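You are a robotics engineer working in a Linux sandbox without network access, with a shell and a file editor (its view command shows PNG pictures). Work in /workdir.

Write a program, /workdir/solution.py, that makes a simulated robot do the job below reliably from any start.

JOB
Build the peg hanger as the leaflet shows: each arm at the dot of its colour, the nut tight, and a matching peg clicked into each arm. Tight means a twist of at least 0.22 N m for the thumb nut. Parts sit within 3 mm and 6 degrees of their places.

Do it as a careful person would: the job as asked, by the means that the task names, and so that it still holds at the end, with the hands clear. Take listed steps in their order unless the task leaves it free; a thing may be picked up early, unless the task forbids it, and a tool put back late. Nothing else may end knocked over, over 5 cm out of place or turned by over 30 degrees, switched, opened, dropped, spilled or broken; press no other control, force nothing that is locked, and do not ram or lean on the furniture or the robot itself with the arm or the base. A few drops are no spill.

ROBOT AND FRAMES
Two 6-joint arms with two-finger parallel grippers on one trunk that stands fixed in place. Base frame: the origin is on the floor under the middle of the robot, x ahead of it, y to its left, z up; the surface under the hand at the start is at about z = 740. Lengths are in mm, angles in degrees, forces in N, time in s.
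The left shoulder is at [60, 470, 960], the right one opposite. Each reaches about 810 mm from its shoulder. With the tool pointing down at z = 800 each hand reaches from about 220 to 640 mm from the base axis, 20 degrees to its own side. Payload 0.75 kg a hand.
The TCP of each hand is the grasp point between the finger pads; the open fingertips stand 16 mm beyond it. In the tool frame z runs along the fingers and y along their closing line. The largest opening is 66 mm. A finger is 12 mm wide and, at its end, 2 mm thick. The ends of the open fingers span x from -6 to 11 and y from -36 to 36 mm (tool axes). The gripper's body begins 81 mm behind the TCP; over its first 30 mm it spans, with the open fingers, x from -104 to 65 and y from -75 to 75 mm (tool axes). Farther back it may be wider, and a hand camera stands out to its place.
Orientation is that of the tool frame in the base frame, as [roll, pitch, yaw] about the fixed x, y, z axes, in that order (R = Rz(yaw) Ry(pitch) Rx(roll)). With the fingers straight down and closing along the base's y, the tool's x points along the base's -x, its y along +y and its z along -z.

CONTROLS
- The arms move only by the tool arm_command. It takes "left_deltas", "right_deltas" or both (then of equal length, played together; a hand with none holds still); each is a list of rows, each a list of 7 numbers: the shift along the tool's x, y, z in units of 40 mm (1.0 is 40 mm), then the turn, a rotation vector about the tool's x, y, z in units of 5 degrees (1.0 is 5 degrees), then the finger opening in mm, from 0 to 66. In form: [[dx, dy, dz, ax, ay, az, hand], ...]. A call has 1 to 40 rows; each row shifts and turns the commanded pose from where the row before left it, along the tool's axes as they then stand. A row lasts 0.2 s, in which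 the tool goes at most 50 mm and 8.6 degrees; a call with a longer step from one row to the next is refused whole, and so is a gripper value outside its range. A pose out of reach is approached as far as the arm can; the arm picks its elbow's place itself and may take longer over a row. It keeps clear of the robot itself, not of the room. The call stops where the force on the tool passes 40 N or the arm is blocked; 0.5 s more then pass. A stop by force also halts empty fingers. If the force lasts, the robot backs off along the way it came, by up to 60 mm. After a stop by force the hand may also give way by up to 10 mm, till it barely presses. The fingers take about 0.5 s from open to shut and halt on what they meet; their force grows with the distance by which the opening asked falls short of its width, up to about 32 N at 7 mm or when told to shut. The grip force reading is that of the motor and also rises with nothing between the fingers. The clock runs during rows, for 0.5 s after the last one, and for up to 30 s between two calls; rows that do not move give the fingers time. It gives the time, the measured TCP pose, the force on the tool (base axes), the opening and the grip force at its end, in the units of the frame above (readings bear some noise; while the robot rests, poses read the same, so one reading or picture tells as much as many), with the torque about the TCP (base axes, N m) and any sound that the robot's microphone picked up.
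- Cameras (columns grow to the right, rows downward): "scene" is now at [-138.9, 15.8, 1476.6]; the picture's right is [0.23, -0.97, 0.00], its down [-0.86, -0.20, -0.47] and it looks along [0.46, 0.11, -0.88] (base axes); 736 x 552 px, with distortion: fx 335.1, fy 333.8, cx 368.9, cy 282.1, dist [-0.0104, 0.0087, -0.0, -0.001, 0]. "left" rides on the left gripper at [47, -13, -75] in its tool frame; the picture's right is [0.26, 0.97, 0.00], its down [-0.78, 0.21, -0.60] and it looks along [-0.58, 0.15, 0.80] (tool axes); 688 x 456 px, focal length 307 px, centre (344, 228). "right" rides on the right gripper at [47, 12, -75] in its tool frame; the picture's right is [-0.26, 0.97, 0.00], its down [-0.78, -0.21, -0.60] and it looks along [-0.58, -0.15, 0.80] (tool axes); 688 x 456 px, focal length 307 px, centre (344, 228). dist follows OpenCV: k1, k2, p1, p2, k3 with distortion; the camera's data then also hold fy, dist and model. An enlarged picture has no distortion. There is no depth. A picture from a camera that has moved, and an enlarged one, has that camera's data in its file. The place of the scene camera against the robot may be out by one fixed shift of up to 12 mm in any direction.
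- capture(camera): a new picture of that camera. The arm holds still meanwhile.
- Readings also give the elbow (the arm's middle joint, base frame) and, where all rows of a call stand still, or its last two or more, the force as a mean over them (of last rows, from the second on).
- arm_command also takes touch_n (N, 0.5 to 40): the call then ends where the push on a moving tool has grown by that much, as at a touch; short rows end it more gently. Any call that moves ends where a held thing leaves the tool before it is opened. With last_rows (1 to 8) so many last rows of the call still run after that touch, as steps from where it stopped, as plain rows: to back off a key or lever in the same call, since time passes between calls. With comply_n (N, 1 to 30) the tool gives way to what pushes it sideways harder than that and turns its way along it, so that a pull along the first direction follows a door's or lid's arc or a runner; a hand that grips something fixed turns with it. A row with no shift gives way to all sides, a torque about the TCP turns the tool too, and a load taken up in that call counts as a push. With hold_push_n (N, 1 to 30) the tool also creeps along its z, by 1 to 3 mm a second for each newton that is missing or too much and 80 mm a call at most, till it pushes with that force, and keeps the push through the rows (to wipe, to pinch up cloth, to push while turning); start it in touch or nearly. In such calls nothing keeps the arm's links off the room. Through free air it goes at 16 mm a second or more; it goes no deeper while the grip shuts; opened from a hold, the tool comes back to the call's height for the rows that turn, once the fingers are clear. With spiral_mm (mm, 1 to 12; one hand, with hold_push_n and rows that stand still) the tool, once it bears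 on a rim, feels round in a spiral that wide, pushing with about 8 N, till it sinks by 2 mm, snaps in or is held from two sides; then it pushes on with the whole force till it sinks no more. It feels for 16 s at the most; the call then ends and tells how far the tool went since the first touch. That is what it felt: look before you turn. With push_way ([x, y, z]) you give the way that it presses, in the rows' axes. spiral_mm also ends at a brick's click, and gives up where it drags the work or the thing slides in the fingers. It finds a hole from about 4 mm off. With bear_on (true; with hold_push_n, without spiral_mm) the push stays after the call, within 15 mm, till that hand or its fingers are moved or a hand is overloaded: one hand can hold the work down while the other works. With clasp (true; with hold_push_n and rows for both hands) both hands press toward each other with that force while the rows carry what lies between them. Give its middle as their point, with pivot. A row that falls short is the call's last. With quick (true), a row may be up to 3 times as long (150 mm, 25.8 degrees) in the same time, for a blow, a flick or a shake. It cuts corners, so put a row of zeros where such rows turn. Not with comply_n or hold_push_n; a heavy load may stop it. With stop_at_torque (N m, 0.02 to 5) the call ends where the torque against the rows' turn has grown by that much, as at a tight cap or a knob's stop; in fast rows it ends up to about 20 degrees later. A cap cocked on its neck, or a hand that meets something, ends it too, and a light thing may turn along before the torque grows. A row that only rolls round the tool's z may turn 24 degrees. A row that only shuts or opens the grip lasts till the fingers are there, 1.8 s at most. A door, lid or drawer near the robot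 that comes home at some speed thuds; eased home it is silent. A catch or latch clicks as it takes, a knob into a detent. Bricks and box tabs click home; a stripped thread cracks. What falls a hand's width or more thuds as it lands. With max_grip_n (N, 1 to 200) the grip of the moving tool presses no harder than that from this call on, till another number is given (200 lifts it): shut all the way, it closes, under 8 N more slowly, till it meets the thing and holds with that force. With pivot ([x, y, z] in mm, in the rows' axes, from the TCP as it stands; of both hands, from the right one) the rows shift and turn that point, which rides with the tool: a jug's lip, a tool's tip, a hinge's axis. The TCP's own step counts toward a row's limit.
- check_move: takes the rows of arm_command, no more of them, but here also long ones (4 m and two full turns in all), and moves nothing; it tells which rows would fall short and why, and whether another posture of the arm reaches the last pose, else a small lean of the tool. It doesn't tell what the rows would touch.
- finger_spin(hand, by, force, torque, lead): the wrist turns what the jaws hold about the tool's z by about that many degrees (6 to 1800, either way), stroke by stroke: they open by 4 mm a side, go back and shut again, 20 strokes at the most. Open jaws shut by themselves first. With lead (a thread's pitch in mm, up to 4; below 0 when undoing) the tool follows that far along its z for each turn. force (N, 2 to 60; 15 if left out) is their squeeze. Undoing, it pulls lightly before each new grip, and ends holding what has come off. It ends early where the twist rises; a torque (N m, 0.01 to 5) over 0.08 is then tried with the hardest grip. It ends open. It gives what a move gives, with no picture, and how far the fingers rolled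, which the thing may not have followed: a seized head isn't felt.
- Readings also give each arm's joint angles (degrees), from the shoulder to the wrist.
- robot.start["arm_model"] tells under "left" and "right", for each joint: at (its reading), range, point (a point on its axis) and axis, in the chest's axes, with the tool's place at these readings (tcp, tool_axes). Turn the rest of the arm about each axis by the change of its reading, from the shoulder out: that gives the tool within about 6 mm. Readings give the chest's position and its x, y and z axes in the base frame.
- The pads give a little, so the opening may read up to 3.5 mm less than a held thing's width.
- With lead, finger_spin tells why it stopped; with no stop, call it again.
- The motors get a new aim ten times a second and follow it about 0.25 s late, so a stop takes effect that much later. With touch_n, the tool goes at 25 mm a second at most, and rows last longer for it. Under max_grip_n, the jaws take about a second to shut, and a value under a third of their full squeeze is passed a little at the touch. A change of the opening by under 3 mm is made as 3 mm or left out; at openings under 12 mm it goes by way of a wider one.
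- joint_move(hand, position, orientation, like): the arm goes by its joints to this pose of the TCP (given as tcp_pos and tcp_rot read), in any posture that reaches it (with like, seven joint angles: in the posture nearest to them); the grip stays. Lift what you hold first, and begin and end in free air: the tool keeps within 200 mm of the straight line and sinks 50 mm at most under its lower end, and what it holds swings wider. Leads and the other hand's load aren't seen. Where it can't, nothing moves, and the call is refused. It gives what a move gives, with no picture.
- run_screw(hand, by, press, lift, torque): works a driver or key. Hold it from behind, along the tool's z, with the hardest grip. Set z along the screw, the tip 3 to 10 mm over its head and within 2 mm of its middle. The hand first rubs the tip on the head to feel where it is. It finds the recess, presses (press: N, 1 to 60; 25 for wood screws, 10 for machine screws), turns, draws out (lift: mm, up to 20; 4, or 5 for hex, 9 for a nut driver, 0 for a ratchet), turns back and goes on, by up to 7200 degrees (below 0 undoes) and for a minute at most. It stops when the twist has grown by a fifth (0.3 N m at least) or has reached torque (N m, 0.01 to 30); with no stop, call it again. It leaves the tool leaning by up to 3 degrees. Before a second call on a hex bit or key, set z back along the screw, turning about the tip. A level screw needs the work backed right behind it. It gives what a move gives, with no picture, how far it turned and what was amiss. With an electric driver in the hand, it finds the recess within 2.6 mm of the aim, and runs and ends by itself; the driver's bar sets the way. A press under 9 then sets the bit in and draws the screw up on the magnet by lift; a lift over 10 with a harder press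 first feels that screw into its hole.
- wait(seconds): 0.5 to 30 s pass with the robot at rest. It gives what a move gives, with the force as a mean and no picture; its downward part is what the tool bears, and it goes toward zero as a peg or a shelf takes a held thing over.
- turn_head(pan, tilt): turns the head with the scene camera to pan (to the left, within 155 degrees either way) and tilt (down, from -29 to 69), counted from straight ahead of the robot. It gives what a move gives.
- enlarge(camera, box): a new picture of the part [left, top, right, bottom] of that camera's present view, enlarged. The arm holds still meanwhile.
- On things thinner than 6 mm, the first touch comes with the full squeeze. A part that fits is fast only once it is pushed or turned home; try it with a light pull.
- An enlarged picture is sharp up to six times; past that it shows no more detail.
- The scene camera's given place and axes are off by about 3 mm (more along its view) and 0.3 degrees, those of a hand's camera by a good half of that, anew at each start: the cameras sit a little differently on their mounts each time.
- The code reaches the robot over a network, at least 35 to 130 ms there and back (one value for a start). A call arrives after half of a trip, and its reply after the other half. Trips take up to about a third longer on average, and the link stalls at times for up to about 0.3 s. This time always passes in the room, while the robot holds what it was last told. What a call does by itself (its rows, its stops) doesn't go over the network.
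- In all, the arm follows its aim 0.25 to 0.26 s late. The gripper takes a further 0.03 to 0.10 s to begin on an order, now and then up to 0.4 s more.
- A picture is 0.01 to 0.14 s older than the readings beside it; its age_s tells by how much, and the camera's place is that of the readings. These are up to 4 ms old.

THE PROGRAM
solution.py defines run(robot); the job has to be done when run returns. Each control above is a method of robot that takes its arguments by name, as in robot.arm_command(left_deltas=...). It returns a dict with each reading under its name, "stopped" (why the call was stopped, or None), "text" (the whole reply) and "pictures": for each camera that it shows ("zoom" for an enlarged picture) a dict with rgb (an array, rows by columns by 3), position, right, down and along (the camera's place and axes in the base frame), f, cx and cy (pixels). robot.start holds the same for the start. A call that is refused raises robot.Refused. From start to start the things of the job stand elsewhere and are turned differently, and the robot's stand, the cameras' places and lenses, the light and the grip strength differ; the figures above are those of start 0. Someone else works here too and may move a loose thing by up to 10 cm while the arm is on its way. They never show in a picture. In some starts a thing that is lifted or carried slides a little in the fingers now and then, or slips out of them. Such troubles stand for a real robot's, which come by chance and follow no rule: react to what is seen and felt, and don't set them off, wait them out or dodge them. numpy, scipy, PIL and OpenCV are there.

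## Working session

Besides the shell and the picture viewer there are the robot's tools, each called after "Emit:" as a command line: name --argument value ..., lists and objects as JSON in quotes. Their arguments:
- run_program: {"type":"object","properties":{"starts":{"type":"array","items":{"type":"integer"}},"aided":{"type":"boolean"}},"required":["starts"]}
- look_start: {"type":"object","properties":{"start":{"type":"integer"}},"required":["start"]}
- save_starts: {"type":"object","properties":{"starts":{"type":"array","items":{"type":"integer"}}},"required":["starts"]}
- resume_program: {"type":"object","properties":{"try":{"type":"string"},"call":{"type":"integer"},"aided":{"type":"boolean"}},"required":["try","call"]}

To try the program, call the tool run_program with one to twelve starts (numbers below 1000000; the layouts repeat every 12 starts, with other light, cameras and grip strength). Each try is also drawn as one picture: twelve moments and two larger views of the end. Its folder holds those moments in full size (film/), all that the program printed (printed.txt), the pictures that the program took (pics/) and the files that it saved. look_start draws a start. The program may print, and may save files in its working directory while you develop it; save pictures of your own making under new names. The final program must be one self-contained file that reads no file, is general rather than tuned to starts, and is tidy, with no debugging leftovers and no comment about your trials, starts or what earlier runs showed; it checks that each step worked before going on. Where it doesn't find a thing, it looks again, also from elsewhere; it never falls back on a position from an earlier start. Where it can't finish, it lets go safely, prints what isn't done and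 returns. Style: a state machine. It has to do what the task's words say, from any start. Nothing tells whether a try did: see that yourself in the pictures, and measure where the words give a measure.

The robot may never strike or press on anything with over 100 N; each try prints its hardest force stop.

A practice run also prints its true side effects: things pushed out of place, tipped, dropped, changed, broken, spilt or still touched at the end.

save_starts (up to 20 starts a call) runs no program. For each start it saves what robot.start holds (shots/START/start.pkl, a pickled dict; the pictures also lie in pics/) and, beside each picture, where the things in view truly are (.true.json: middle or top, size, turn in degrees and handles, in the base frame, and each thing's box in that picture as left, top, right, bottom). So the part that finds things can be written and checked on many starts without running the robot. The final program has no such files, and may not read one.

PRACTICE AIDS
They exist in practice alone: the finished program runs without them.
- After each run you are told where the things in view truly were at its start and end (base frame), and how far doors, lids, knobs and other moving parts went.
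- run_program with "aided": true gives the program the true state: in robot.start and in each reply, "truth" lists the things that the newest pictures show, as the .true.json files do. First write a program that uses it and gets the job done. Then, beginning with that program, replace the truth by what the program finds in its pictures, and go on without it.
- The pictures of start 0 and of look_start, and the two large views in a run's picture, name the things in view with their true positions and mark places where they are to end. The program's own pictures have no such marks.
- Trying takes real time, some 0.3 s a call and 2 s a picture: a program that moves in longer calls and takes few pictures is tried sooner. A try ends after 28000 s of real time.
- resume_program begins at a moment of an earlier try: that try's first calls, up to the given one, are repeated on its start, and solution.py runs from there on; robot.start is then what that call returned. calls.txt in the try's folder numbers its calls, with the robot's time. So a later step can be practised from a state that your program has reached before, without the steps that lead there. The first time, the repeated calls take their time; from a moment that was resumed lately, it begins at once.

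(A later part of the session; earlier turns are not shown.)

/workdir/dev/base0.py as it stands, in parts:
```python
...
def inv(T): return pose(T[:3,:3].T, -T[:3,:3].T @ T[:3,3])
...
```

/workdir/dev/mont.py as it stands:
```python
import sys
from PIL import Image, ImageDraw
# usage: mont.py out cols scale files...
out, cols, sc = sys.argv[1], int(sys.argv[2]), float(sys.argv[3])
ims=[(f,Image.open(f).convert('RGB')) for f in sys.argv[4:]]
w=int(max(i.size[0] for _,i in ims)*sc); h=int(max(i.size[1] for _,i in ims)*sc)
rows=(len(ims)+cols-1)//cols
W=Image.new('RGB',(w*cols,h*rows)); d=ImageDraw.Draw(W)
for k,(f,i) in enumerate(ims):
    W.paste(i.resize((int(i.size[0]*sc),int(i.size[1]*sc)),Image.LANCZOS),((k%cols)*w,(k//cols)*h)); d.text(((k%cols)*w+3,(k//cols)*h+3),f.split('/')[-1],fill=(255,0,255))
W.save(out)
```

Emit:
run_program --starts '[0]'

```text
start 0: the program ran to its end; ended at 59 s after 41 calls; force stops 0; side effects: none; picture: runs/005_start0/film.png
truly, at the start (base frame, mm): hanger arm middle [618.0, 296.0, 749.0], turned 5.0 degrees; hanger arm middle [444.0, 181.0, 749.0], turned 179.0 degrees; hanger arm middle [438.0, 443.0, 749.0], turned 150.0 degrees; hanger arm middle [603.0, 351.0, 749.0], turned -8.0 degrees; hanger arm middle [482.0, 236.0, 749.0], turned 18.0 degrees; hanger arm middle [600.0, 480.0, 749.0], turned 94.0 degrees; hanger arm middle [655.0, 192.0, 749.0], turned -72.0 degrees; hanger arm middle [460.0, 314.0, 749.0], turned -4.0 degrees; clamping disc middle [316.0, -251.0, 744.0], turned -135.0 degrees; swivel peg middle [579.0, -193.0, 785.0], turned -82.0 degrees; swivel peg middle [641.0, -233.0, 785.0], turned -82.0 degrees; swivel peg middle [566.0, -98.0, 785.0], turned -82.0 degrees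; swivel peg middle [628.0, -138.0, 785.0], turned -82.0 degrees; swivel peg middle [622.0, -90.0, 785.0], turned -82.0 degrees; swivel peg middle [573.0, -145.0, 785.0], turned -82.0 degrees; swivel peg middle [635.0, -186.0, 785.0], turned -82.0 degrees
truly, at the end (base frame, mm): hanger arm middle [618.0, 296.0, 749.0], turned 5.0 degrees; hanger arm middle [444.0, 181.0, 749.0], turned 179.0 degrees; hanger arm middle [438.0, 443.0, 749.0], turned 150.0 degrees; hanger arm middle [603.0, 351.0, 749.0], turned -8.0 degrees; hanger arm middle [482.0, 236.0, 749.0], turned 18.0 degrees; hanger arm middle [600.0, 480.0, 749.0], turned 94.0 degrees; hanger arm middle [655.0, 192.0, 749.0], turned -72.0 degrees; hanger arm middle [460.0, 314.0, 749.0], turned -4.0 degrees; clamping disc middle [316.0, -251.0, 744.0], turned -135.0 degrees; swivel peg middle [579.0, -193.0, 785.0], turned -82.0 degrees; swivel peg middle [641.0, -233.0, 785.0], turned -82.0 degrees; swivel peg middle [566.0, -98.0, 785.0], turned -82.0 degrees; swivel peg middle [628.0, -138.0, 785.0], turned -82.0 degrees; swivel peg middle [622.0, -90.0, 785.0], turned -82.0 degrees; swivel peg middle [573.0, -145.0, 785.0], turned -82.0 degrees; swivel peg middle [635.0, -186.0, 785.0], turned -82.0 degrees
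 -0.2] F [-10.2, 10.3, 0.3] w 39.9 None q [42.4 42.1  0.  60.6  0.1 52.4 -0.3]
 left t 30.8 cmd [521.  49. 856.] err [ 0.6 -1.   6.2] rot [-0.2 -0.2 -0.2] F [2.4, -2.7, 3.6] w 39.9 None []
grip left t 33.0 cmd [521.  49. 856.] err [ 0.  -1.4  5.3] rot [-0.1 -0.1 -0.3] F [-7.3, 6.5, 2.0] w 8.4 None []
time_s: 33.0
left_tcp_pos: [521.0, 47.6, 861.3]
left_tcp_rot: [-180.0, 25.2, 137.3]
left_ft_force: [-7.3, 6.5, 2.0]
left_mean force: [-6.01, 5.13, 1.69]
left_moment: [-0.17, -0.15, 0.06]
left_grip_width: 8.4
left_finger_force: 32.7
left_joint angles: [42.5, 44.8, 0.0, 62.4, 0.1, 47.6, -0.3]
left_elbow: [247.0, 298.9, 1131.0]
right_tcp_pos: [323.1, -721.7, 1058.5]
right_tcp_rot: [178.7, -1.6, -180.0]
right_ft_force: [0.1, -1.4, 0.2]
right_mean force: [0.1, -0.07, 0.05]
right_moment: [0.02, -0.01, 0.02]
right_grip_width: 66.0
right_finger_force: 0.1
right_joint angles: [-43.6, 2.3, 0.0, 87.6, -0.2, 92.3, -43.6]
right_elbow: [112.1, -518.9, 1257.1]
left joints allow a turn about the tool's z of: [170.0, -170.0]
chest position: [0.1, -0.1, 960.0]
chest axes: [[1.0, 0.0, 0.0], [0.0, 1.0, 0.0], [0.0, 0.0, 1.0]]
head pan, tilt: [13.1, 62.0]
up left t 35.3 cmd [521.  49. 871.] err [-2.2 -0.3 -8. ] rot [ 0.7  0.6 -0.4] F [-5.5, 4.1, -2.9] w 8.4 None []
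up left t 37.5 cmd [521.  49. 886.] err [ -3.1   1.1 -17.7] rot [ 1.4  1.4 -0.4] F [-3.5, 3.7, -4.7] w 8.4 None []
back left t 40.5 cmd [521.  49. 856.] err [ 0.  -2.1  6.1] rot [-0.1 -0.1 -0.3] F [1.7, -2.4, 4.8] w 8.4 None []
in left t 42.3 cmd [515.  55. 856.] err [ 4.3 -6.8  5.3] rot [-0.8 -1.  -0.4] F [18.1, -18.6, 4.7] w 8.4 None []
in left t 44.3 cmd [509.  61. 856.] err [ 5.5 -7.9 11.5] rot [-1.4 -1.5 -0.4] F [17.6, -17.7, 7.5] w 8.4 None []
back left t 46.7 cmd [521.  49. 856.] err [-1.3 -0.6  5.2] rot [ 0.1 -0.1 -0.4] F [-11.1, 9.6, 0.7] w 8.4 None []
side left t 49.1 cmd [506.  34. 856.] err [12.4 12.1  4.9] rot [ 0.7 -0.7  0.5] F [1.9, 6.5, 3.2] w 8.4 None []
back left t 51.7 cmd [521.  49. 856.] err [-2.2 -2.4  4.5] rot [ 0.1 -0.1 -0.4] F [-3.4, 1.9, 3.4] w 8.4 None []
turn left t 53.3 cmd [521.  49. 856.] err [-0.7 -1.6  5.1] rot [-0.2 -0.3 -0.5] F [-10.6, 9.4, 1.7] w 8.4 None []
 left t 54.6 cmd [521.  49. 856.] err [-0.2 -3.2  4.1] rot [ 0.1 -0.3 -0.1] F [0.1, -3.2, 4.9] w 8.4 None []
 left t 56.9 cmd [521.  49. 856.] err [-0.2 -3.3  4.1] rot [ 0.1 -0.3 -0.1] F [0.9, -1.0, 0.6] w 40.2 None []
 left t 58.5 cmd [501.  69. 933.] err [ -0.5  -1.8 -16.8] rot [ 1.   0.8 -0.1] F [8.1, -8.5, -2.4] w 40.2 None []
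```

```bash
cd /workdir/runs/005_start0; python3 ../../dev/mont.py /workdir/m1.png 3 0.7 s2.png s_up_30.png s_in_12.png s_side_15.png s_turn.png s_end.png;  python3 ../../dev/mont.py /workdir/m2.png 2 1 arm1_z.png arm2_z.png arm3_z.png arm4_z.png
```

```text
(no output)
```

View /workdir/m1.png

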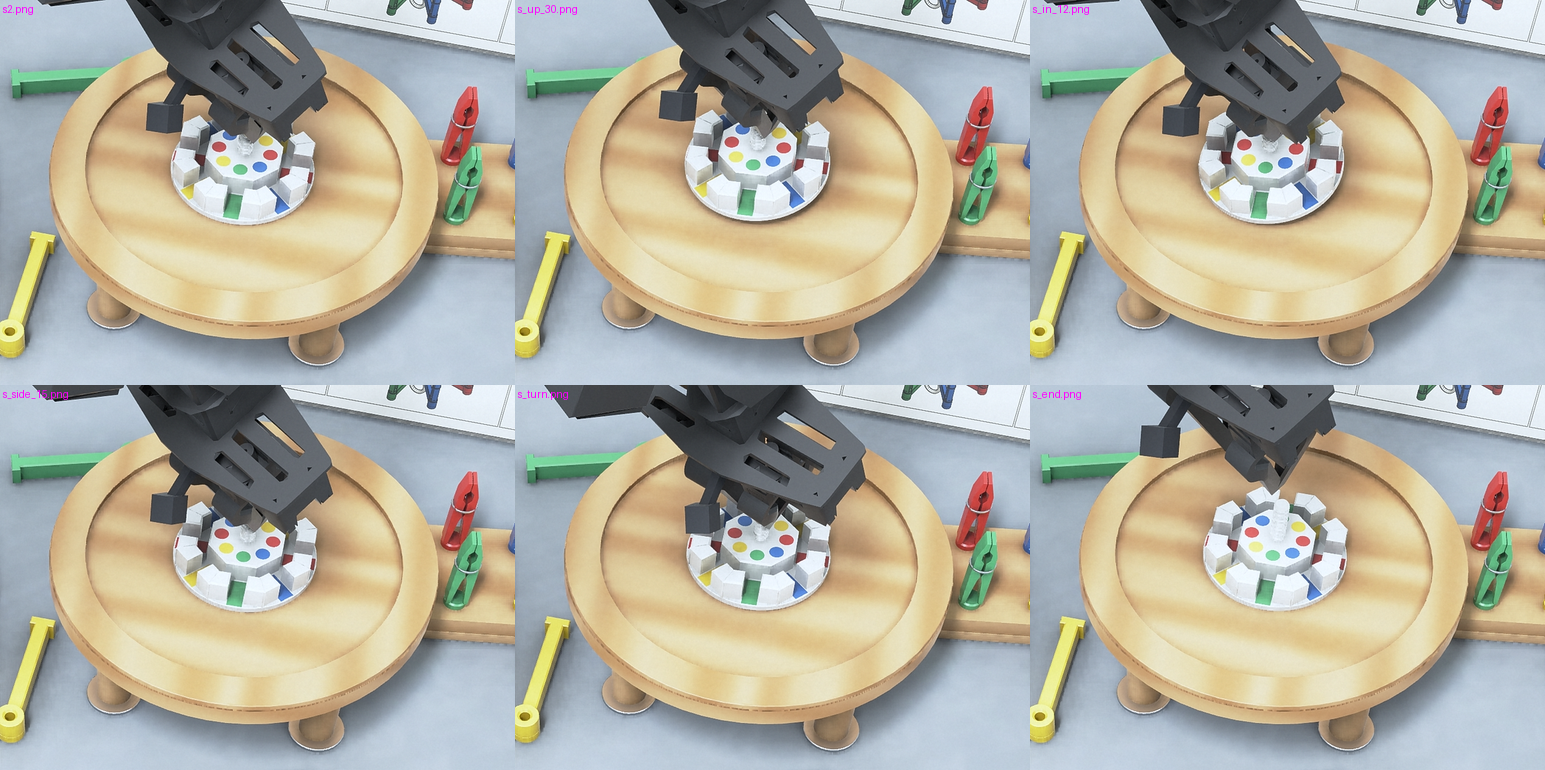

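View /workdir/m2.png

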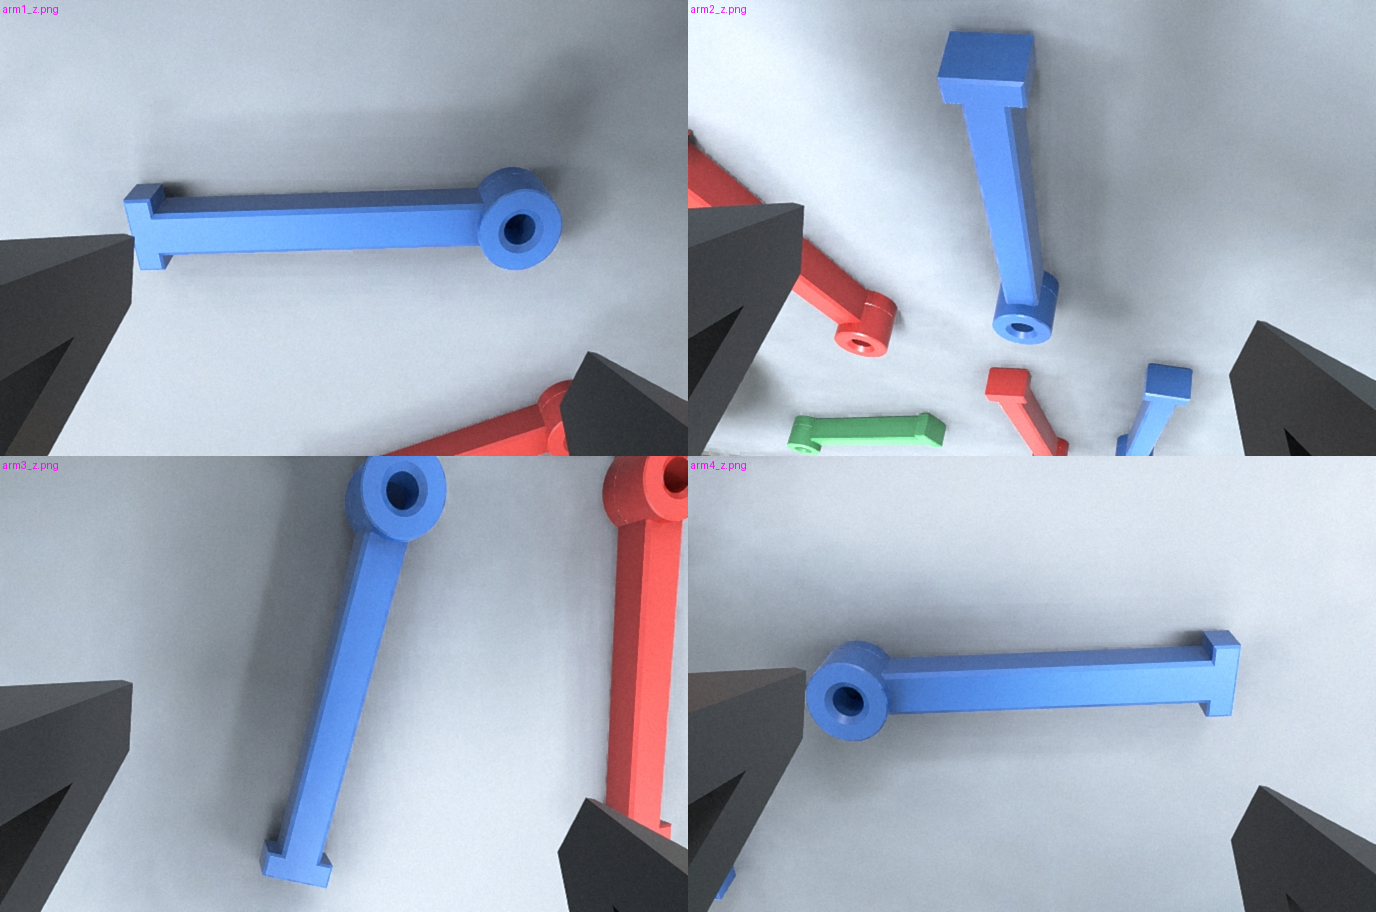

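```bash
cd /workdir/dev && cat > col0.py <<'EOF'
import cv2, numpy as np, glob
fs=glob.glob('../shots/*/pics/000_left.png')+glob.glob('../shots/*/pics/000_right.png')+glob.glob('../runs/00[2345]*/*_z.png')+glob.glob('../runs/003*/?_f.png')
H=np.zeros((100,180))
for f in fs:
    im=cv2.GaussianBlur(cv2.imread(f),(3,3),0); h=cv2.cvtColor(im,cv2.COLOR_BGR2HSV)
    m=h[...,2]>45
    H+=np.histogram2d(h[...,1][m]/255,(h[...,0][m].astype(int)+15)%180,bins=[100,180],range=[[0,1],[0,180]])[0]
im=(np.log1p(H)/np.log1p(H.max())*255).astype(np.uint8)[::-1]
im=cv2.applyColorMap(cv2.resize(im,None,fx=6,fy=5,interpolation=0),cv2.COLORMAP_TURBO)
for hh in range(-30,330,15): cv2.putText(im,str(hh),((hh+30)*3,12),0,0.35,(255,255,255),1); cv2.line(im,((hh+30)*3,0),((hh+30)*3,500),(90,90,90),1)
for s in range(1,10): cv2.line(im,(0,s*50),(1080,s*50),(90,90,90),1); cv2.putText(im,'.%d'%(10-s),(0,s*50),0,0.35,(255,255,255),1)
cv2.imwrite('../m1.png',im)
EOF
python3 col0.py; cd ../shots; python3 ../dev/mont.py ../m2.png 4 0.55 {1,2,4,5,6,7,8,9,10,11}/pics/000_left.png 4/pics/000_right.png 6/pics/000_right.png
```

```text
(no output)
```

View /workdir/m1.png

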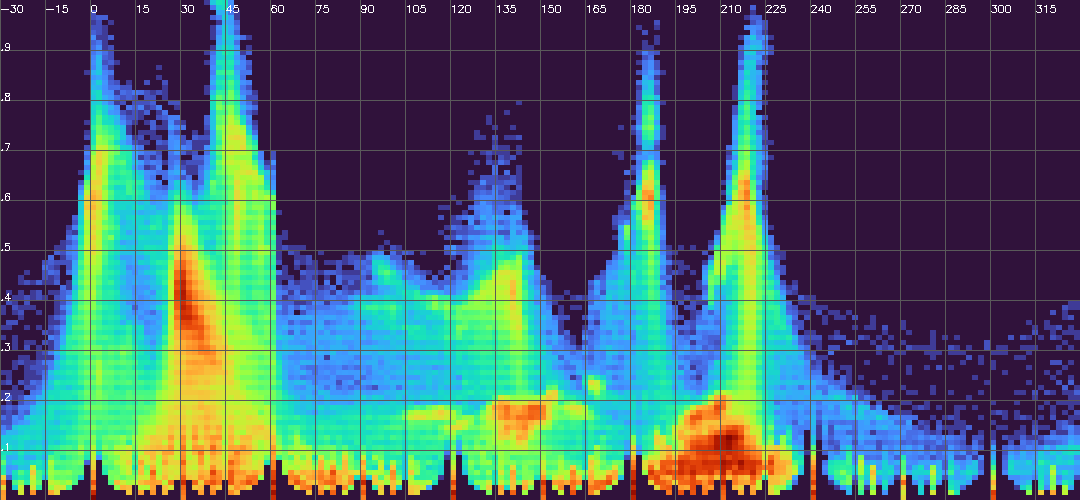

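View /workdir/m2.png

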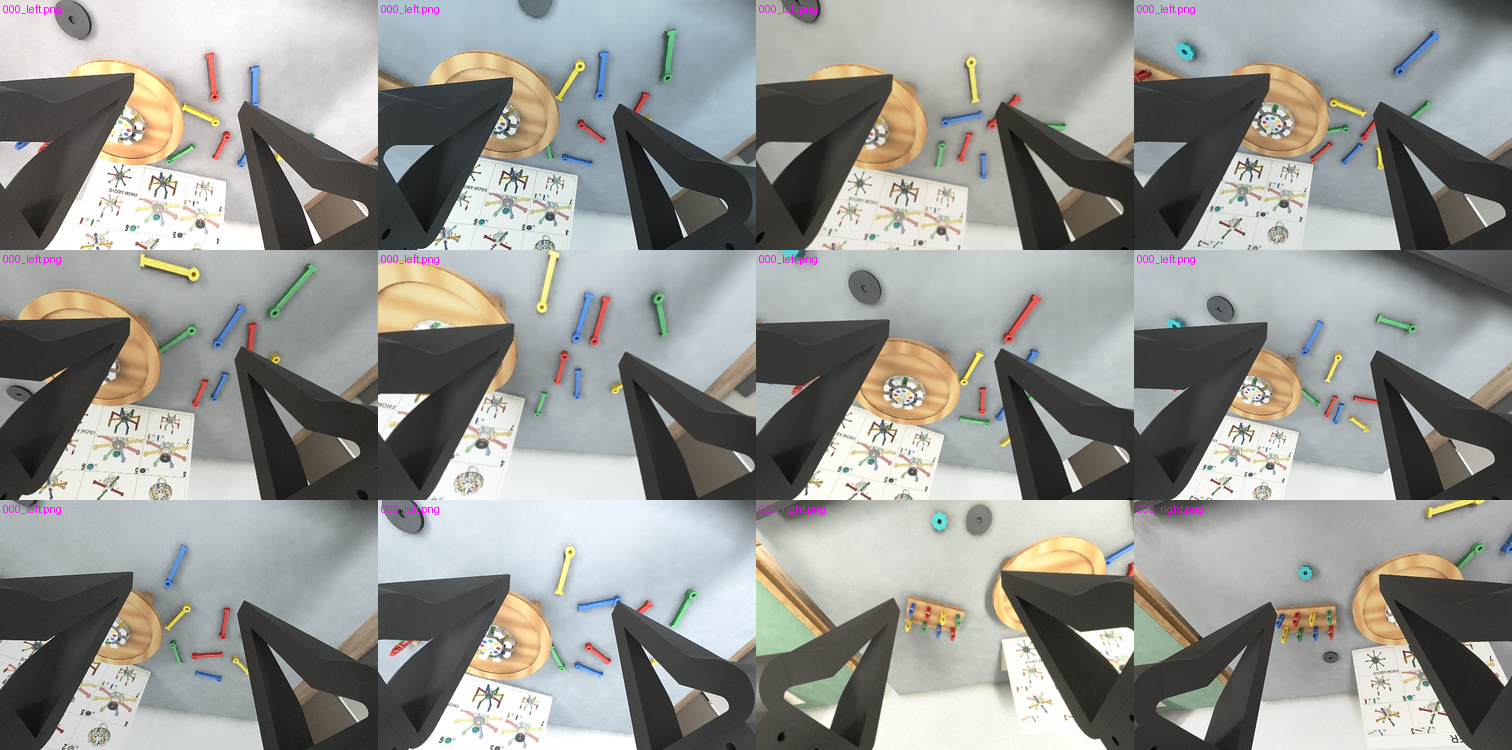

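```bash
mkdir -p /workdir/src && cd /workdir/src && cat > 00_head.py <<'EOF'
"""Build the peg hanger with two soft arms, guided by model-based vision."""
import itertools

import cv2
import numpy as np
from scipy.spatial import ConvexHull
from scipy.spatial.transform import Rotation


# ---------------------------------------------------------------- rigid motions (mm, degrees)

def sin(angle):
    return np.sin(np.radians(angle))


def cos(angle):
    return np.cos(np.radians(angle))


def wrap(angle):
    return (angle + 180) % 360 - 180


def bearing(v):
    return np.degrees(np.arctan2(v[1], v[0]))


def norm(v):
    return float(np.linalg.norm(v))


def unit(v):
    return np.asarray(v, float) / np.maximum(np.linalg.norm(v, axis=-1, keepdims=True), 1e-9)


def angle_between(a, b):
    return np.degrees(np.arccos(np.clip(unit(a) @ unit(b), -1, 1)))


def rot(vector):
    return cv2.Rodrigues(np.radians(np.asarray(vector, float)))[0]


def unrot(matrix):
    return np.degrees(Rotation.from_matrix(matrix).as_rotvec())


def rot_y(angle):
    return rot([0, angle, 0])


def rot_z(angle):
    return rot([0, 0, angle])


def pose(rotation=None, position=(0, 0, 0)):
    frame = np.eye(4)
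    if rotation is not None:
        frame[:3, :3] = rotation
    frame[:3, 3] = position
    return frame


def inverse(frame):
    return pose(frame[:3, :3].T, -frame[:3, :3].T @ frame[:3, 3])


def apply(frame, points):
    return np.asarray(points, float) @ frame[:3, :3].T + frame[:3, 3]


def shifted(frame, shift):
    return pose(frame[:3, :3], frame[:3, 3] + shift)


def raised(frame, height):
    return shifted(frame, (0, 0, height))


def twist(frame):
    """Shift and rotation vector of a small motion."""
    return np.r_[frame[:3, 3], unrot(frame[:3, :3])]


def untwist(vector):
    return pose(rot(vector[3:]), vector[:3])


def heading(frame):
    return bearing(frame[:3, 0])


def lean_of(frame):
    return angle_between(frame[:3, 2], UP)


def upright(yaw, position):
    return pose(rot_z(yaw), position)


def turn_onto(a, b):
    """The smallest rotation that takes direction a to direction b."""
    return rot(unit(np.cross(a, b)) * angle_between(a, b))


UP = np.array([0.0, 0.0, 1.0])

EOF
cat > 10_vision.py <<'EOF'

# ---------------------------------------------------------------- pictures

def ramp(value, low, high):
    return np.clip((value - low) / (high - low), 0, 1)


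def colour_map(rgb, colour):
    """How surely each pixel has the named colour, from 0 to 1."""
    hsv = cv2.cvtColor(rgb, cv2.COLOR_RGB2HSV)
    hue, saturation, value = hsv[..., 0], hsv[..., 1], hsv[..., 2]
    low, high, least = HUES[colour]
    off_centre = np.abs(wrap(hue - (low + high) / 2)) - (high - low) / 2
    if colour == "yellow":
        saturation = saturation * np.minimum(hue, 60) / 60
    return ramp(off_centre, 3, -3) * ramp(saturation, least - 0.05, least + 0.05) * ramp(saturation * value, 10, 18)


HUES = {"red": (-18, 15, 0.33), "yellow": (39, 72, 0.345), "green": (82, 162, 0.26),
        "teal": (166, 198, 0.33), "blue": (202, 242, 0.32)}


class View:
    """A picture with its pinhole camera; `frame` is the camera's pose in the base frame."""

    def __init__(self, picture):
        self.rgb = cv2.GaussianBlur(picture["rgb"].astype(np.float32), (0, 0), 0.7)
        self.height, self.width = self.rgb.shape[:2]
        self.focal = np.array([picture["f"], picture.get("fy", picture["f"])], float)
        self.centre = np.array([picture["cx"], picture["cy"]], float) - 0.5
        axes = np.column_stack([picture["right"], picture["down"], picture["along"]])
        self.frame = pose(Rotation.from_matrix(axes).as_matrix(), picture["position"])
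        self.maps = {}

    def map(self, colour):
        if colour not in self.maps:
            self.maps[colour] = colour_map(self.rgb, colour).astype(np.float32)
        return self.maps[colour]

    def pixels(self, points):
        local = apply(inverse(self.frame), points)
        return self.centre + self.focal * local[..., :2] / np.maximum(local[..., 2:], 1)

    def rays(self, pixels):
        flat = (np.asarray(pixels, float) - self.centre) / self.focal
        return np.concatenate([flat, np.ones_like(flat[..., :1])], -1) @ self.frame[:3, :3].T

    def on_plane(self, pixels, height):
        rays = self.rays(pixels)
        return self.eye + rays * (height - self.eye[2]) / np.minimum(rays[..., 2:], -1e-3)

    def inside(self, pixels, border=3):
        return np.all((pixels > border) & (pixels < np.array([self.width, self.height]) - 1 - border), -1)

    def scale(self, point):
        """Pixels per millimetre at a point."""
        return self.focal[0] / max((point - self.eye) @ self.frame[:3, 2], 20)

    @property
    def eye(self):
        return self.frame[:3, 3]


def sample(image, pixels):
    pixels = pixels.astype(np.float32)
    return cv2.remap(image, pixels[..., 0], pixels[..., 1], cv2.INTER_LINEAR, borderMode=cv2.BORDER_REPLICATE)


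# ---------------------------------------------------------------- shapes

class Solid:
    """A convex body, with points along its edges."""

    def __init__(self, corners, spacing=1.5):
        self.corners = np.asarray(corners, float)
        hull = ConvexHull(self.corners)
        self.planes = np.unique(hull.equations.round(5), axis=0)
        self.middle = self.corners.mean(0)
        self.radius = np.linalg.norm(self.corners - self.middle, axis=1).max()
        rows = []
        for face, (triangle, others) in enumerate(zip(hull.simplices, hull.neighbors)):
            for skipped, other in enumerate(others):
                first, second = hull.equations[face, :3], hull.equations[other, :3]
                if other > face and first @ second < 0.9999:
                    a, b = self.corners[np.delete(triangle, skipped)]
                    count = max(1, round(norm(b - a) / spacing))
                    rows += [[a + (b - a) * (i + 0.5) / count, unit(b - a), first, second] for i in range(count)]
        self.edges = np.array(rows)

    def entry(self, eye, points):
        """Where each ray from the eye through a point enters the body (1 = at the point, inf = never)."""
        slopes = (points - eye) @ self.planes[:, :3].T
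        slopes = np.where(np.abs(slopes) < 1e-9, 1e-9, slopes)
        crossings = -(self.planes[:, :3] @ eye + self.planes[:, 3]) / slopes
        enter = np.where(slopes < 0, crossings, -np.inf).max(1)
        leave = np.where(slopes > 0, crossings, np.inf).min(1)
        return np.where((enter < leave) & (leave > 0), enter, np.inf)

    def distance(self, points):
        """A lower bound of each point's distance from the body; negative inside."""
        return (points @ self.planes[:, :3].T + self.planes[:, 3]).max(-1)


def circle(radius, height, centre=(0, 0), count=24):
    angles = np.arange(count) * 360 / count
    return np.column_stack([centre[0] + radius * cos(angles), centre[1] + radius * sin(angles), np.full(count, height)])


def lathe(profile, centre=(0, 0), count=24):
    """A round body through the given (radius, height) pairs."""
    return Solid(np.vstack([circle(radius, height, centre, count) for radius, height in profile]))


def box(xs, ys, zs, bevel=0.0):
    corners = np.array(list(itertools.product(xs, ys, zs)), float)
    inward = np.sign(corners.mean(0) - corners) * bevel
    return Solid(np.vstack([corners + inward * keep for keep in ([0, 1, 1], [1, 0, 1], [1, 1, 0])]))


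class Mark:
    """A closed level outline on a shape: a patch of a colour, or (colour None) any step in brightness."""

    def __init__(self, points, colour):
        self.points, self.colour = points, colour
        self.tangents = unit(np.roll(points, -1, 0) - np.roll(points, 1, 0))
        self.outward = np.cross(self.tangents, UP)


class Shape:
    """Convex bodies of one colour (None: their outline is not looked for) and the marks on them."""

    def __init__(self, solids, colour=None, marks=()):
        self.solids, self.colour, self.marks = solids, colour, list(marks)
        self.corners = np.vstack([solid.corners for solid in solids])

    def hides(self, eye, points, depth=1.0):
        hidden = np.zeros(len(points), bool)
        for solid in self.solids:
            hidden |= solid.entry(eye, points) < depth
        return hidden

    def outlines(self, eye):
        """The visible outlines, each as points, tangents, outward directions and the colour inside."""
        found = []
        if self.colour:
            edges = np.vstack([solid.edges for solid in self.solids])
            sight = edges[:, 0] - eye
            edges = edges[(edges[:, 2] * sight).sum(1) * (edges[:, 3] * sight).sum(1) < 0]
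            outward = unit(np.cross(edges[:, 1], edges[:, 0] - eye))
            outward *= np.sign((outward * (edges[:, 2] + edges[:, 3])).sum(1))[:, None]
            free = ~(self.hides(eye, edges[:, 0] + 0.15 * outward, 1e9) | self.hides(eye, edges[:, 0] + 0.7 * outward, 1e9))
            found.append((edges[free, 0], edges[free, 1], outward[free], self.colour))
        for mark in self.marks:
            if eye[2] > mark.points[0, 2]:
                free = ~self.hides(eye, mark.points + 0.4 * mark.outward + 0.15 * UP)
                found.append((mark.points[free], mark.tangents[free], mark.outward[free], mark.colour))
        return found


def covered(view, points, blockers):
    """Which base-frame points lie behind one of the (shape, pose) pairs."""
    hidden = np.zeros(len(points), bool)
    for shape, frame in blockers:
        into = inverse(frame)
        hidden |= shape.hides(apply(into, view.eye), apply(into, points))
    return hidden


# ---------------------------------------------------------------- fitting a shape to a picture

def find_edges(view, pixels, normals, colour, reach):
    """Search along each normal for the edge; returns its offset in pixels and whether there was one."""
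    half = 4
    steps = np.arange(-reach - half, reach + half + 1)
    track = pixels[:, None] + normals[:, None] * steps[None, :, None]
    rgb = sample(view.rgb, track)
    middle = np.arange(half, len(steps) - half)
    if colour:
        value = sample(view.map(colour), track)
        strength = sum(value[:, middle - k] - value[:, middle + k] for k in (1, 2, 3)) / 3
    else:
        grey = np.log(rgb.sum(-1) + 40)
        strength = np.minimum(np.abs(sum(grey[:, middle - k] - grey[:, middle + k] for k in (1, 2))) * 2.5, 1.5)
    best = np.argmax(strength * (1 - 0.4 * np.abs(steps[middle]) / reach), 1)
    rows = np.arange(len(pixels))
    found = strength[rows, best] > (0.55 if colour else 0.3)
    at = middle[best]
    for _ in range(2):
        window = rgb[rows[:, None], at[:, None] + np.arange(-3, 4)]
        contrast = window[:, 0] - window[:, -1]
        share = ((window - window[:, -1:]) * contrast[:, None]).sum(-1) / np.maximum((contrast ** 2).sum(-1), 1)[:, None]
        offset = steps[at] - 3.5 + np.clip(share, -0.2, 1.2).sum(1)
        at = np.clip(np.round(offset - steps[0]).astype(int), 3, len(steps) - 4)
    return offset, found & view.inside(pixels + normals * offset[:, None])


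def visible_outlines(view, shape, frame, blockers):
    """The outlines that the picture should show: points, their pixels, the pixel normals and the colour."""
    for points, tangents, outward, colour in shape.outlines(apply(inverse(frame), view.eye)):
        placed = apply(frame, points)
        pixels = view.pixels(placed)
        keep = view.inside(pixels, 5) & ((placed - view.eye) @ view.frame[:3, 2] > 10)
        keep &= ~covered(view, placed, blockers)
        if keep.any():
            points, pixels = points[keep], pixels[keep]
            along = unit(view.pixels(apply(frame, points + 0.1 * tangents[keep])) - pixels)
            normals = np.column_stack([along[:, 1], -along[:, 0]])
            outer = view.pixels(apply(frame, points + 0.1 * outward[keep])) - pixels
            yield points, pixels, normals * np.sign((normals * outer).sum(1))[:, None], colour


class Fit:
    """A fitted pose, the share of the expected outline that agrees with it, and its covariance."""

    def __init__(self, frame, share=0.0, count=0, covariance=None):
        self.frame, self.share, self.count, self.covariance = frame, share, count, covariance

    def good(self, share=0.6, count=25):
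        return self.share >= share and self.count >= count


def fit_shape(view, shape, start, prior, spread, blockers=(), reaches=(3.0, 1.5, 0.8, 0.5)):
    """Refine a pose until the shape's outlines lie on the picture's edges.

    `spread` is the uncertainty of the prior pose, as six sigmas or a covariance in the shape's axes;
    `reaches` are the search distances of the rounds in millimetres.
    """
    spread = np.asarray(spread, float)
    stiffness = np.linalg.inv(spread) if spread.ndim == 2 else np.diag(spread ** -2.0)
    frame, fit = start, Fit(start)
    scale = view.scale(apply(start, shape.corners.mean(0)))
    noise = 0.35 + 0.05 * scale
    for reach in reaches:
        reach = int(np.clip(reach * scale, 3, 45))
        points, targets, normals, expected = [], [], [], 0
        for local, pixels, normal, colour in visible_outlines(view, shape, frame, blockers):
            offset, found = find_edges(view, pixels, normal, colour, reach)
            points.append(local[found])
            targets.append((pixels + normal * offset[:, None])[found])
            normals.append(normal[found])
            expected += len(local)
        if sum(map(len, points)) < 8:
            return Fit(start)
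        points, targets, normals = np.vstack(points), np.vstack(targets), np.vstack(normals)

        def misses(candidate):
            return ((view.pixels(apply(candidate, points)) - targets) * normals).sum(1)

        independent = min(1.0, 30 / len(points))
        for width in np.geomspace(max(reach / 2, noise), max(reach / 8, noise), 5):
            miss = misses(frame)
            slopes = np.column_stack([(misses(frame @ untwist(step)) - miss) * 100 for step in np.eye(6) * 0.01])
            weights = independent / noise ** 2 / (1 + (miss / (1.5 * width)) ** 2) ** 2
            information = slopes.T @ (slopes * weights[:, None]) + stiffness
            pull = slopes.T @ (weights * miss) + stiffness @ twist(inverse(prior) @ frame)
            frame = frame @ untwist(-np.linalg.solve(information, pull))
        agreeing = int((np.abs(misses(frame)) < 2 * noise + 0.1 * scale).sum())
        fit = Fit(frame, agreeing / expected, agreeing, np.linalg.inv(information))
    return fit

EOF
cat > ../dev/common.py <<'EOF'
import glob, pickle, os, sys, json
_src = ''.join(open(f).read() for f in sorted(glob.glob('/workdir/src/[0-9]*.py')))
open('/tmp/_all.py','w').write(_src)
exec(compile(_src, '/tmp/_all.py', 'exec'))
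np.set_printoptions(precision=2, suppress=True, linewidth=170)
def runlog(n):
    d = glob.glob('/workdir/runs/%03d_*'%n)[0] if isinstance(n,int) else n
    return d, pickle.load(open(d+'/log.pkl','rb'))
def getview(n, name):
    d, L = runlog(n)
    l = [l for l in L if l['kind']=='pic' and l['name']==name][0]
    v = View(dict(l['pic'], rgb=cv2.imread(f'{d}/{name}.png')[:,:,::-1].copy())); v.log = l
    return v
def overlay(view, items, blockers=(), s=1, edges=False):
    im = cv2.resize(view.rgb.astype(np.uint8)[:,:,::-1].copy(), None, fx=s, fy=s, interpolation=cv2.INTER_CUBIC)
    for shape, frame in items:
        if edges or (not shape.colour and not shape.marks):
            E = np.vstack([so.edges for so in shape.solids]); eye = apply(inverse(frame), view.eye)
            sight = unit(eye-E[:,0]); ok = ~shape.hides(eye, E[:,0]+0.3*unit(E[:,2]+E[:,3]))
            ok &= (apply(frame,E[:,0])-view.eye)@view.frame[:3,2]>5
            for p in view.pixels(apply(frame,E[ok,0])):
                if np.abs(p).max()<5000: cv2.circle(im, tuple(int(x) for x in ((p+.5)*s-.5)*16), 12, (0,0,255), -1, cv2.LINE_AA, 4)
        for pts, px, n, c in visible_outlines(view, shape, frame, blockers):
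            for p in px: cv2.circle(im, tuple(int(x) for x in ((p+.5)*s-.5)*16), 14, (255,0,255), -1, cv2.LINE_AA, 4)
    return im
def sheet(ims, cols, out='/workdir/m1.png', sc=1):
    h=max(i.shape[0] for i in ims); w=max(i.shape[1] for i in ims)
    W=np.zeros((h*((len(ims)+cols-1)//cols), w*cols,3),np.uint8)
    for k,i in enumerate(ims): W[(k//cols)*h:(k//cols)*h+i.shape[0],(k%cols)*w:(k%cols)*w+i.shape[1]]=i
    cv2.imwrite(out, cv2.resize(W,None,fx=sc,fy=sc,interpolation=cv2.INTER_AREA))
EOF
cat > ../dev/cal_hub.py <<'EOF'
from common import *
from scipy.optimize import least_squares
COL=['green','blue','red','yellow']*2
def hubshape(p):
    core=Solid(np.vstack([apply(upright(22.5,[0,0,0]),circle(r/cos(22.5),z,count=8)) for r,z in [(p['core'],-14),(p['core'],-.6),(p['core']-.6,0)]]))
    sol=[core,lathe([(4.8,0),(4.8,p['stud']-1),(3.8,p['stud'])])]
    for k in range(8):
        for s in(1,-1):
            pts=[(x,y,z) for z in(-14,p['top']) for x,y in[(p['bi'],s*p['gap']),(p['bo'],s*p['gap']),(p['bo'],s*p['bo']*.4142),(p['bi'],s*p['bi']*.4142)]]
            sol.append(Solid(apply(upright(45*k,[0,0,0]),pts)))
    return Shape(sol,None,[Mark(circle(p['dr'],0,(p['R']*cos(45*k),p['R']*sin(45*k)),20),COL[k]) for k in range(8)])
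p=dict(core=24,stud=28,top=0,bi=32,bo=44,gap=5.8,dr=4.3,R=16.8)
H=upright(-0.2,[521.2,49.1,831.2])
def blobs(v):
    out=[]
    for c in COL[:4]:
        n,lab,st,ce=cv2.connectedComponentsWithStats((v.map(c)>.5).astype(np.uint8))
        out+=[(c,ce[i],st[i,4]) for i in range(1,n) if st[i,4]>20]
    return out
def findhub(v,sh,H):
    B=blobs(v); D=apply(H,circle(16.8,0,count=8)); P=v.pixels(D); best=None
    for k in range(8):
        for c,u,a in B:
            if c!=COL[k]: continue
            s=u-P[k]; e=sum(min([min(norm(P[j]+s-u2),25) for c2,u2,_ in B if c2==COL[j]]+[25]) for j in range(8))
            if best is None or e<best[0]: best=(e,s)
    s=best[1]; c=v.pixels(H[:3,3]); R=turn_onto(v.rays(c),v.rays(c+s))
    G=pose(None,v.eye)@pose(R)@pose(None,-v.eye)@H
    return fit_shape(v,sh,G,G,[10,10,10,5,5,5],reaches=(4,2,1,.5,.5))
if __name__=='__main__':
    sh=hubshape(p); ims=[]
    for n in ['hub1_z','hub2_z','hub3_z','hub4_z','hub5_z','s_hub']:
        v=getview(4,n); f=findhub(v,sh,H); print(n,f.share,f.count,twist(inverse(H)@f.frame),np.sqrt(np.diag(f.covariance)))
        ims.append(overlay(v,[(sh,f.frame)],edges=True))
    sheet(ims[:4],2)
EOF
cd ../dev; python3 cal_hub.py
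```

```text
hub1_z 0.6805555555555556 98 [-4.5   1.19  6.83  0.55 -0.66 -0.34] [0.34 0.24 0.48 0.39 0.4  0.26]
hub2_z 0.9448275862068966 137 [-7.66 -0.72  4.82  0.43 -0.36 -0.8 ] [0.57 0.44 0.32 0.21 0.21 0.32]
hub3_z 0.6853146853146853 98 [-2.98  3.74  6.31  0.84 -0.53 -0.33] [0.14 0.34 0.47 0.43 0.4  0.25]
hub4_z 0.6153846153846154 96 [-0.32  2.19  7.67  0.55 -0.49 -0.28] [0.06 0.13 0.53 0.98 1.02 0.23]
hub5_z 1.0 157 [ 1.88  3.6   6.37  1.02 -0.44  0.01] [0.08 0.35 1.44 1.72 1.7  0.32]
s_hub 0.5902777777777778 85 [-12.61   2.91  15.44  -0.28  -0.13   0.27] [2.06 0.14 2.01 0.33 0.33 0.29]
```

View /workdir/m1.png

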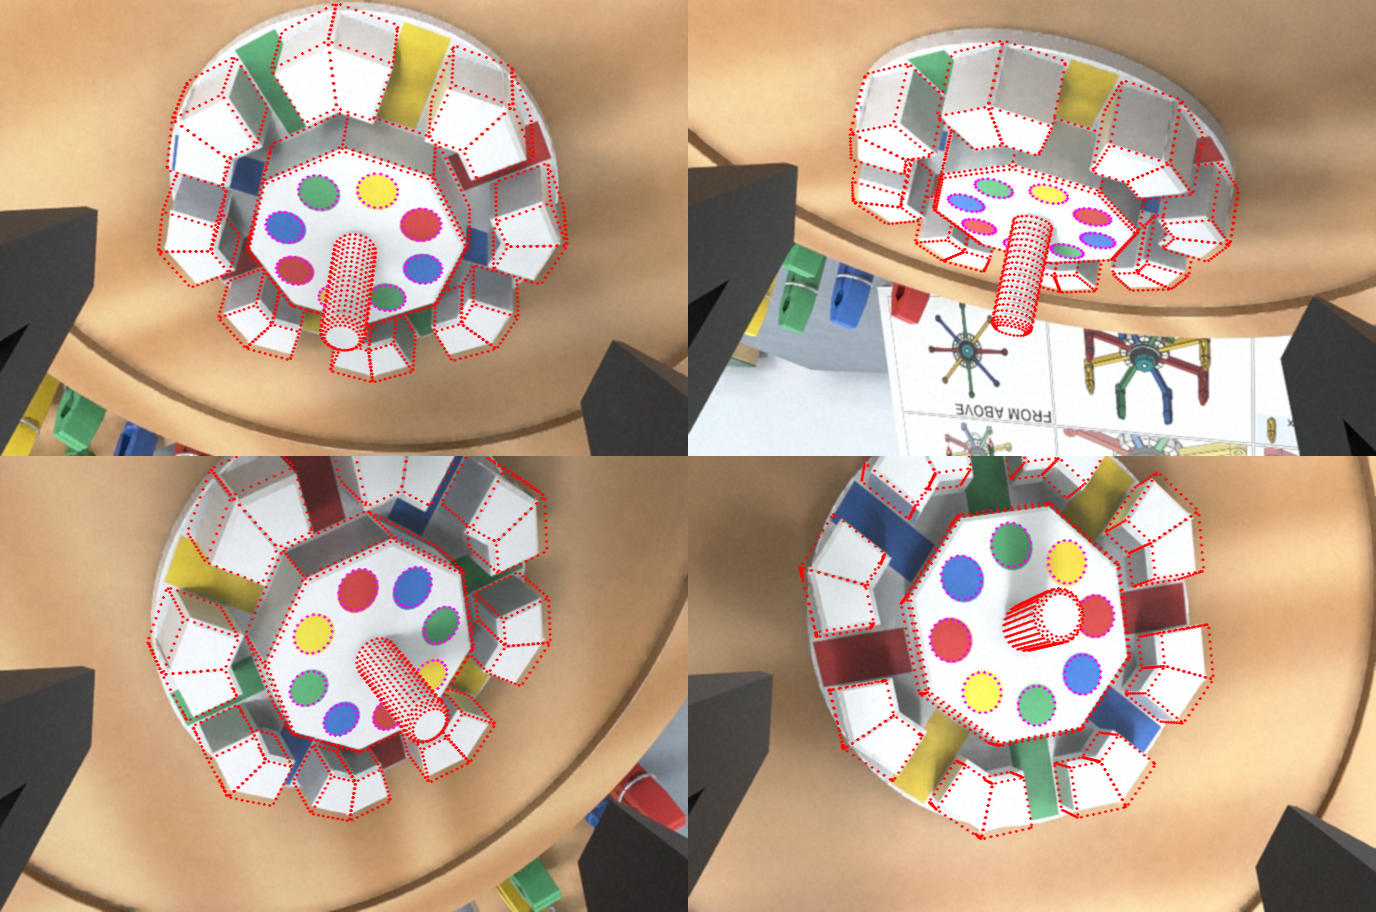

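```bash
cd /workdir/dev; cat > cal_hub2.py <<'EOF'
from cal_hub import *
def resid(v,sh,F,bl=()):
    out=[]
    for pts,px,n,c in visible_outlines(v,sh,F,bl):
        o,ok=find_edges(v,px,n,c,4); out.append(o[ok]/v.scale(F[:3,3]))
    return np.concatenate(out)
V=[getview(4,n) for n in ['hub1_z','hub2_z','hub3_z','hub4_z','s_hub']]
for dr in [4.1,4.0]:
    p['dr']=dr; sh=hubshape(p); Fs=[]
    for v in V:
        f=findhub(v,sh,H); r=resid(v,sh,f.frame); Fs.append(f.frame); print(dr,f.share,np.median(r).round(3),r.std().round(3),twist(inverse(H)@f.frame))
def rect(v,F,z,x0,x1,y0,y1,s,yaw=0):
    xs=np.arange(x0,x1,1/s); ys=np.arange(y1,y0,-1/s); X,Y=np.meshgrid(xs,ys)
    P=apply(F@upright(yaw,[0,0,0]),np.stack([X,Y,0*X+z],-1)); im=sample(v.rgb,v.pixels(P))
    im=(255*(im/255)**2.2).astype(np.uint8)[:,:,::-1].copy()
    for x in range(x0,x1):
        cv2.line(im,(int((x-x0)*s),int(y1*s)),(int((x-x0)*s),int(y1*s)+(10 if x%5==0 else 4)),(255,0,255),1)
        if x%5==0: cv2.putText(im,str(x),(int((x-x0)*s)-6,int(y1*s)+22),0,.4,(255,0,255),1)
    return im
if __name__=='__main__':
    sheet([rect(V[3],Fs[3],0,15,50,-16,16,15,90),rect(V[3],Fs[3],0,15,50,-16,16,15,270),rect(V[3],Fs[3],0,15,50,-16,16,15,180),rect(V[0],Fs[0],0,15,50,-16,16,15,135),rect(V[0],Fs[0],-14,15,50,-16,16,15,135),rect(V[3],Fs[3],-14,15,50,-16,16,15,90)],3)
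EOF
python3 cal_hub2.py
```

```text
4.1 0.5379310344827586 0.325 0.309 [-5.49  1.86  8.2   0.48 -0.69 -0.55]
4.1 0.8 0.166 0.203 [-9.24  0.55  5.69  0.51 -0.34 -0.72]
4.1 0.5314685314685315 0.328 0.319 [-3.38  4.81  7.8   0.82 -0.55 -0.36]
4.1 0.4807692307692308 0.366 0.346 [-0.41  2.65  9.44  0.46 -0.48 -0.24]
4.1 0.46853146853146854 0.371 0.305 [-17.8    2.6   20.49  -0.24  -0.35   0.23]
4.0 0.47586206896551725 0.38 0.365 [-5.97  2.19  8.88  0.44 -0.71 -0.62]
4.0 0.6758620689655173 0.203 0.243 [-9.96  1.11  6.08  0.5  -0.36 -0.72]
4.0 0.46853146853146854 0.381 0.374 [-3.57  5.3   8.5   0.77 -0.56 -0.39]
4.0 0.4358974358974359 0.432 0.405 [-0.44  2.86 10.31  0.44 -0.44 -0.23]
4.0 0.4405594405594406 0.434 0.354 [-20.56   2.44  23.18  -0.21  -0.42   0.34]
```

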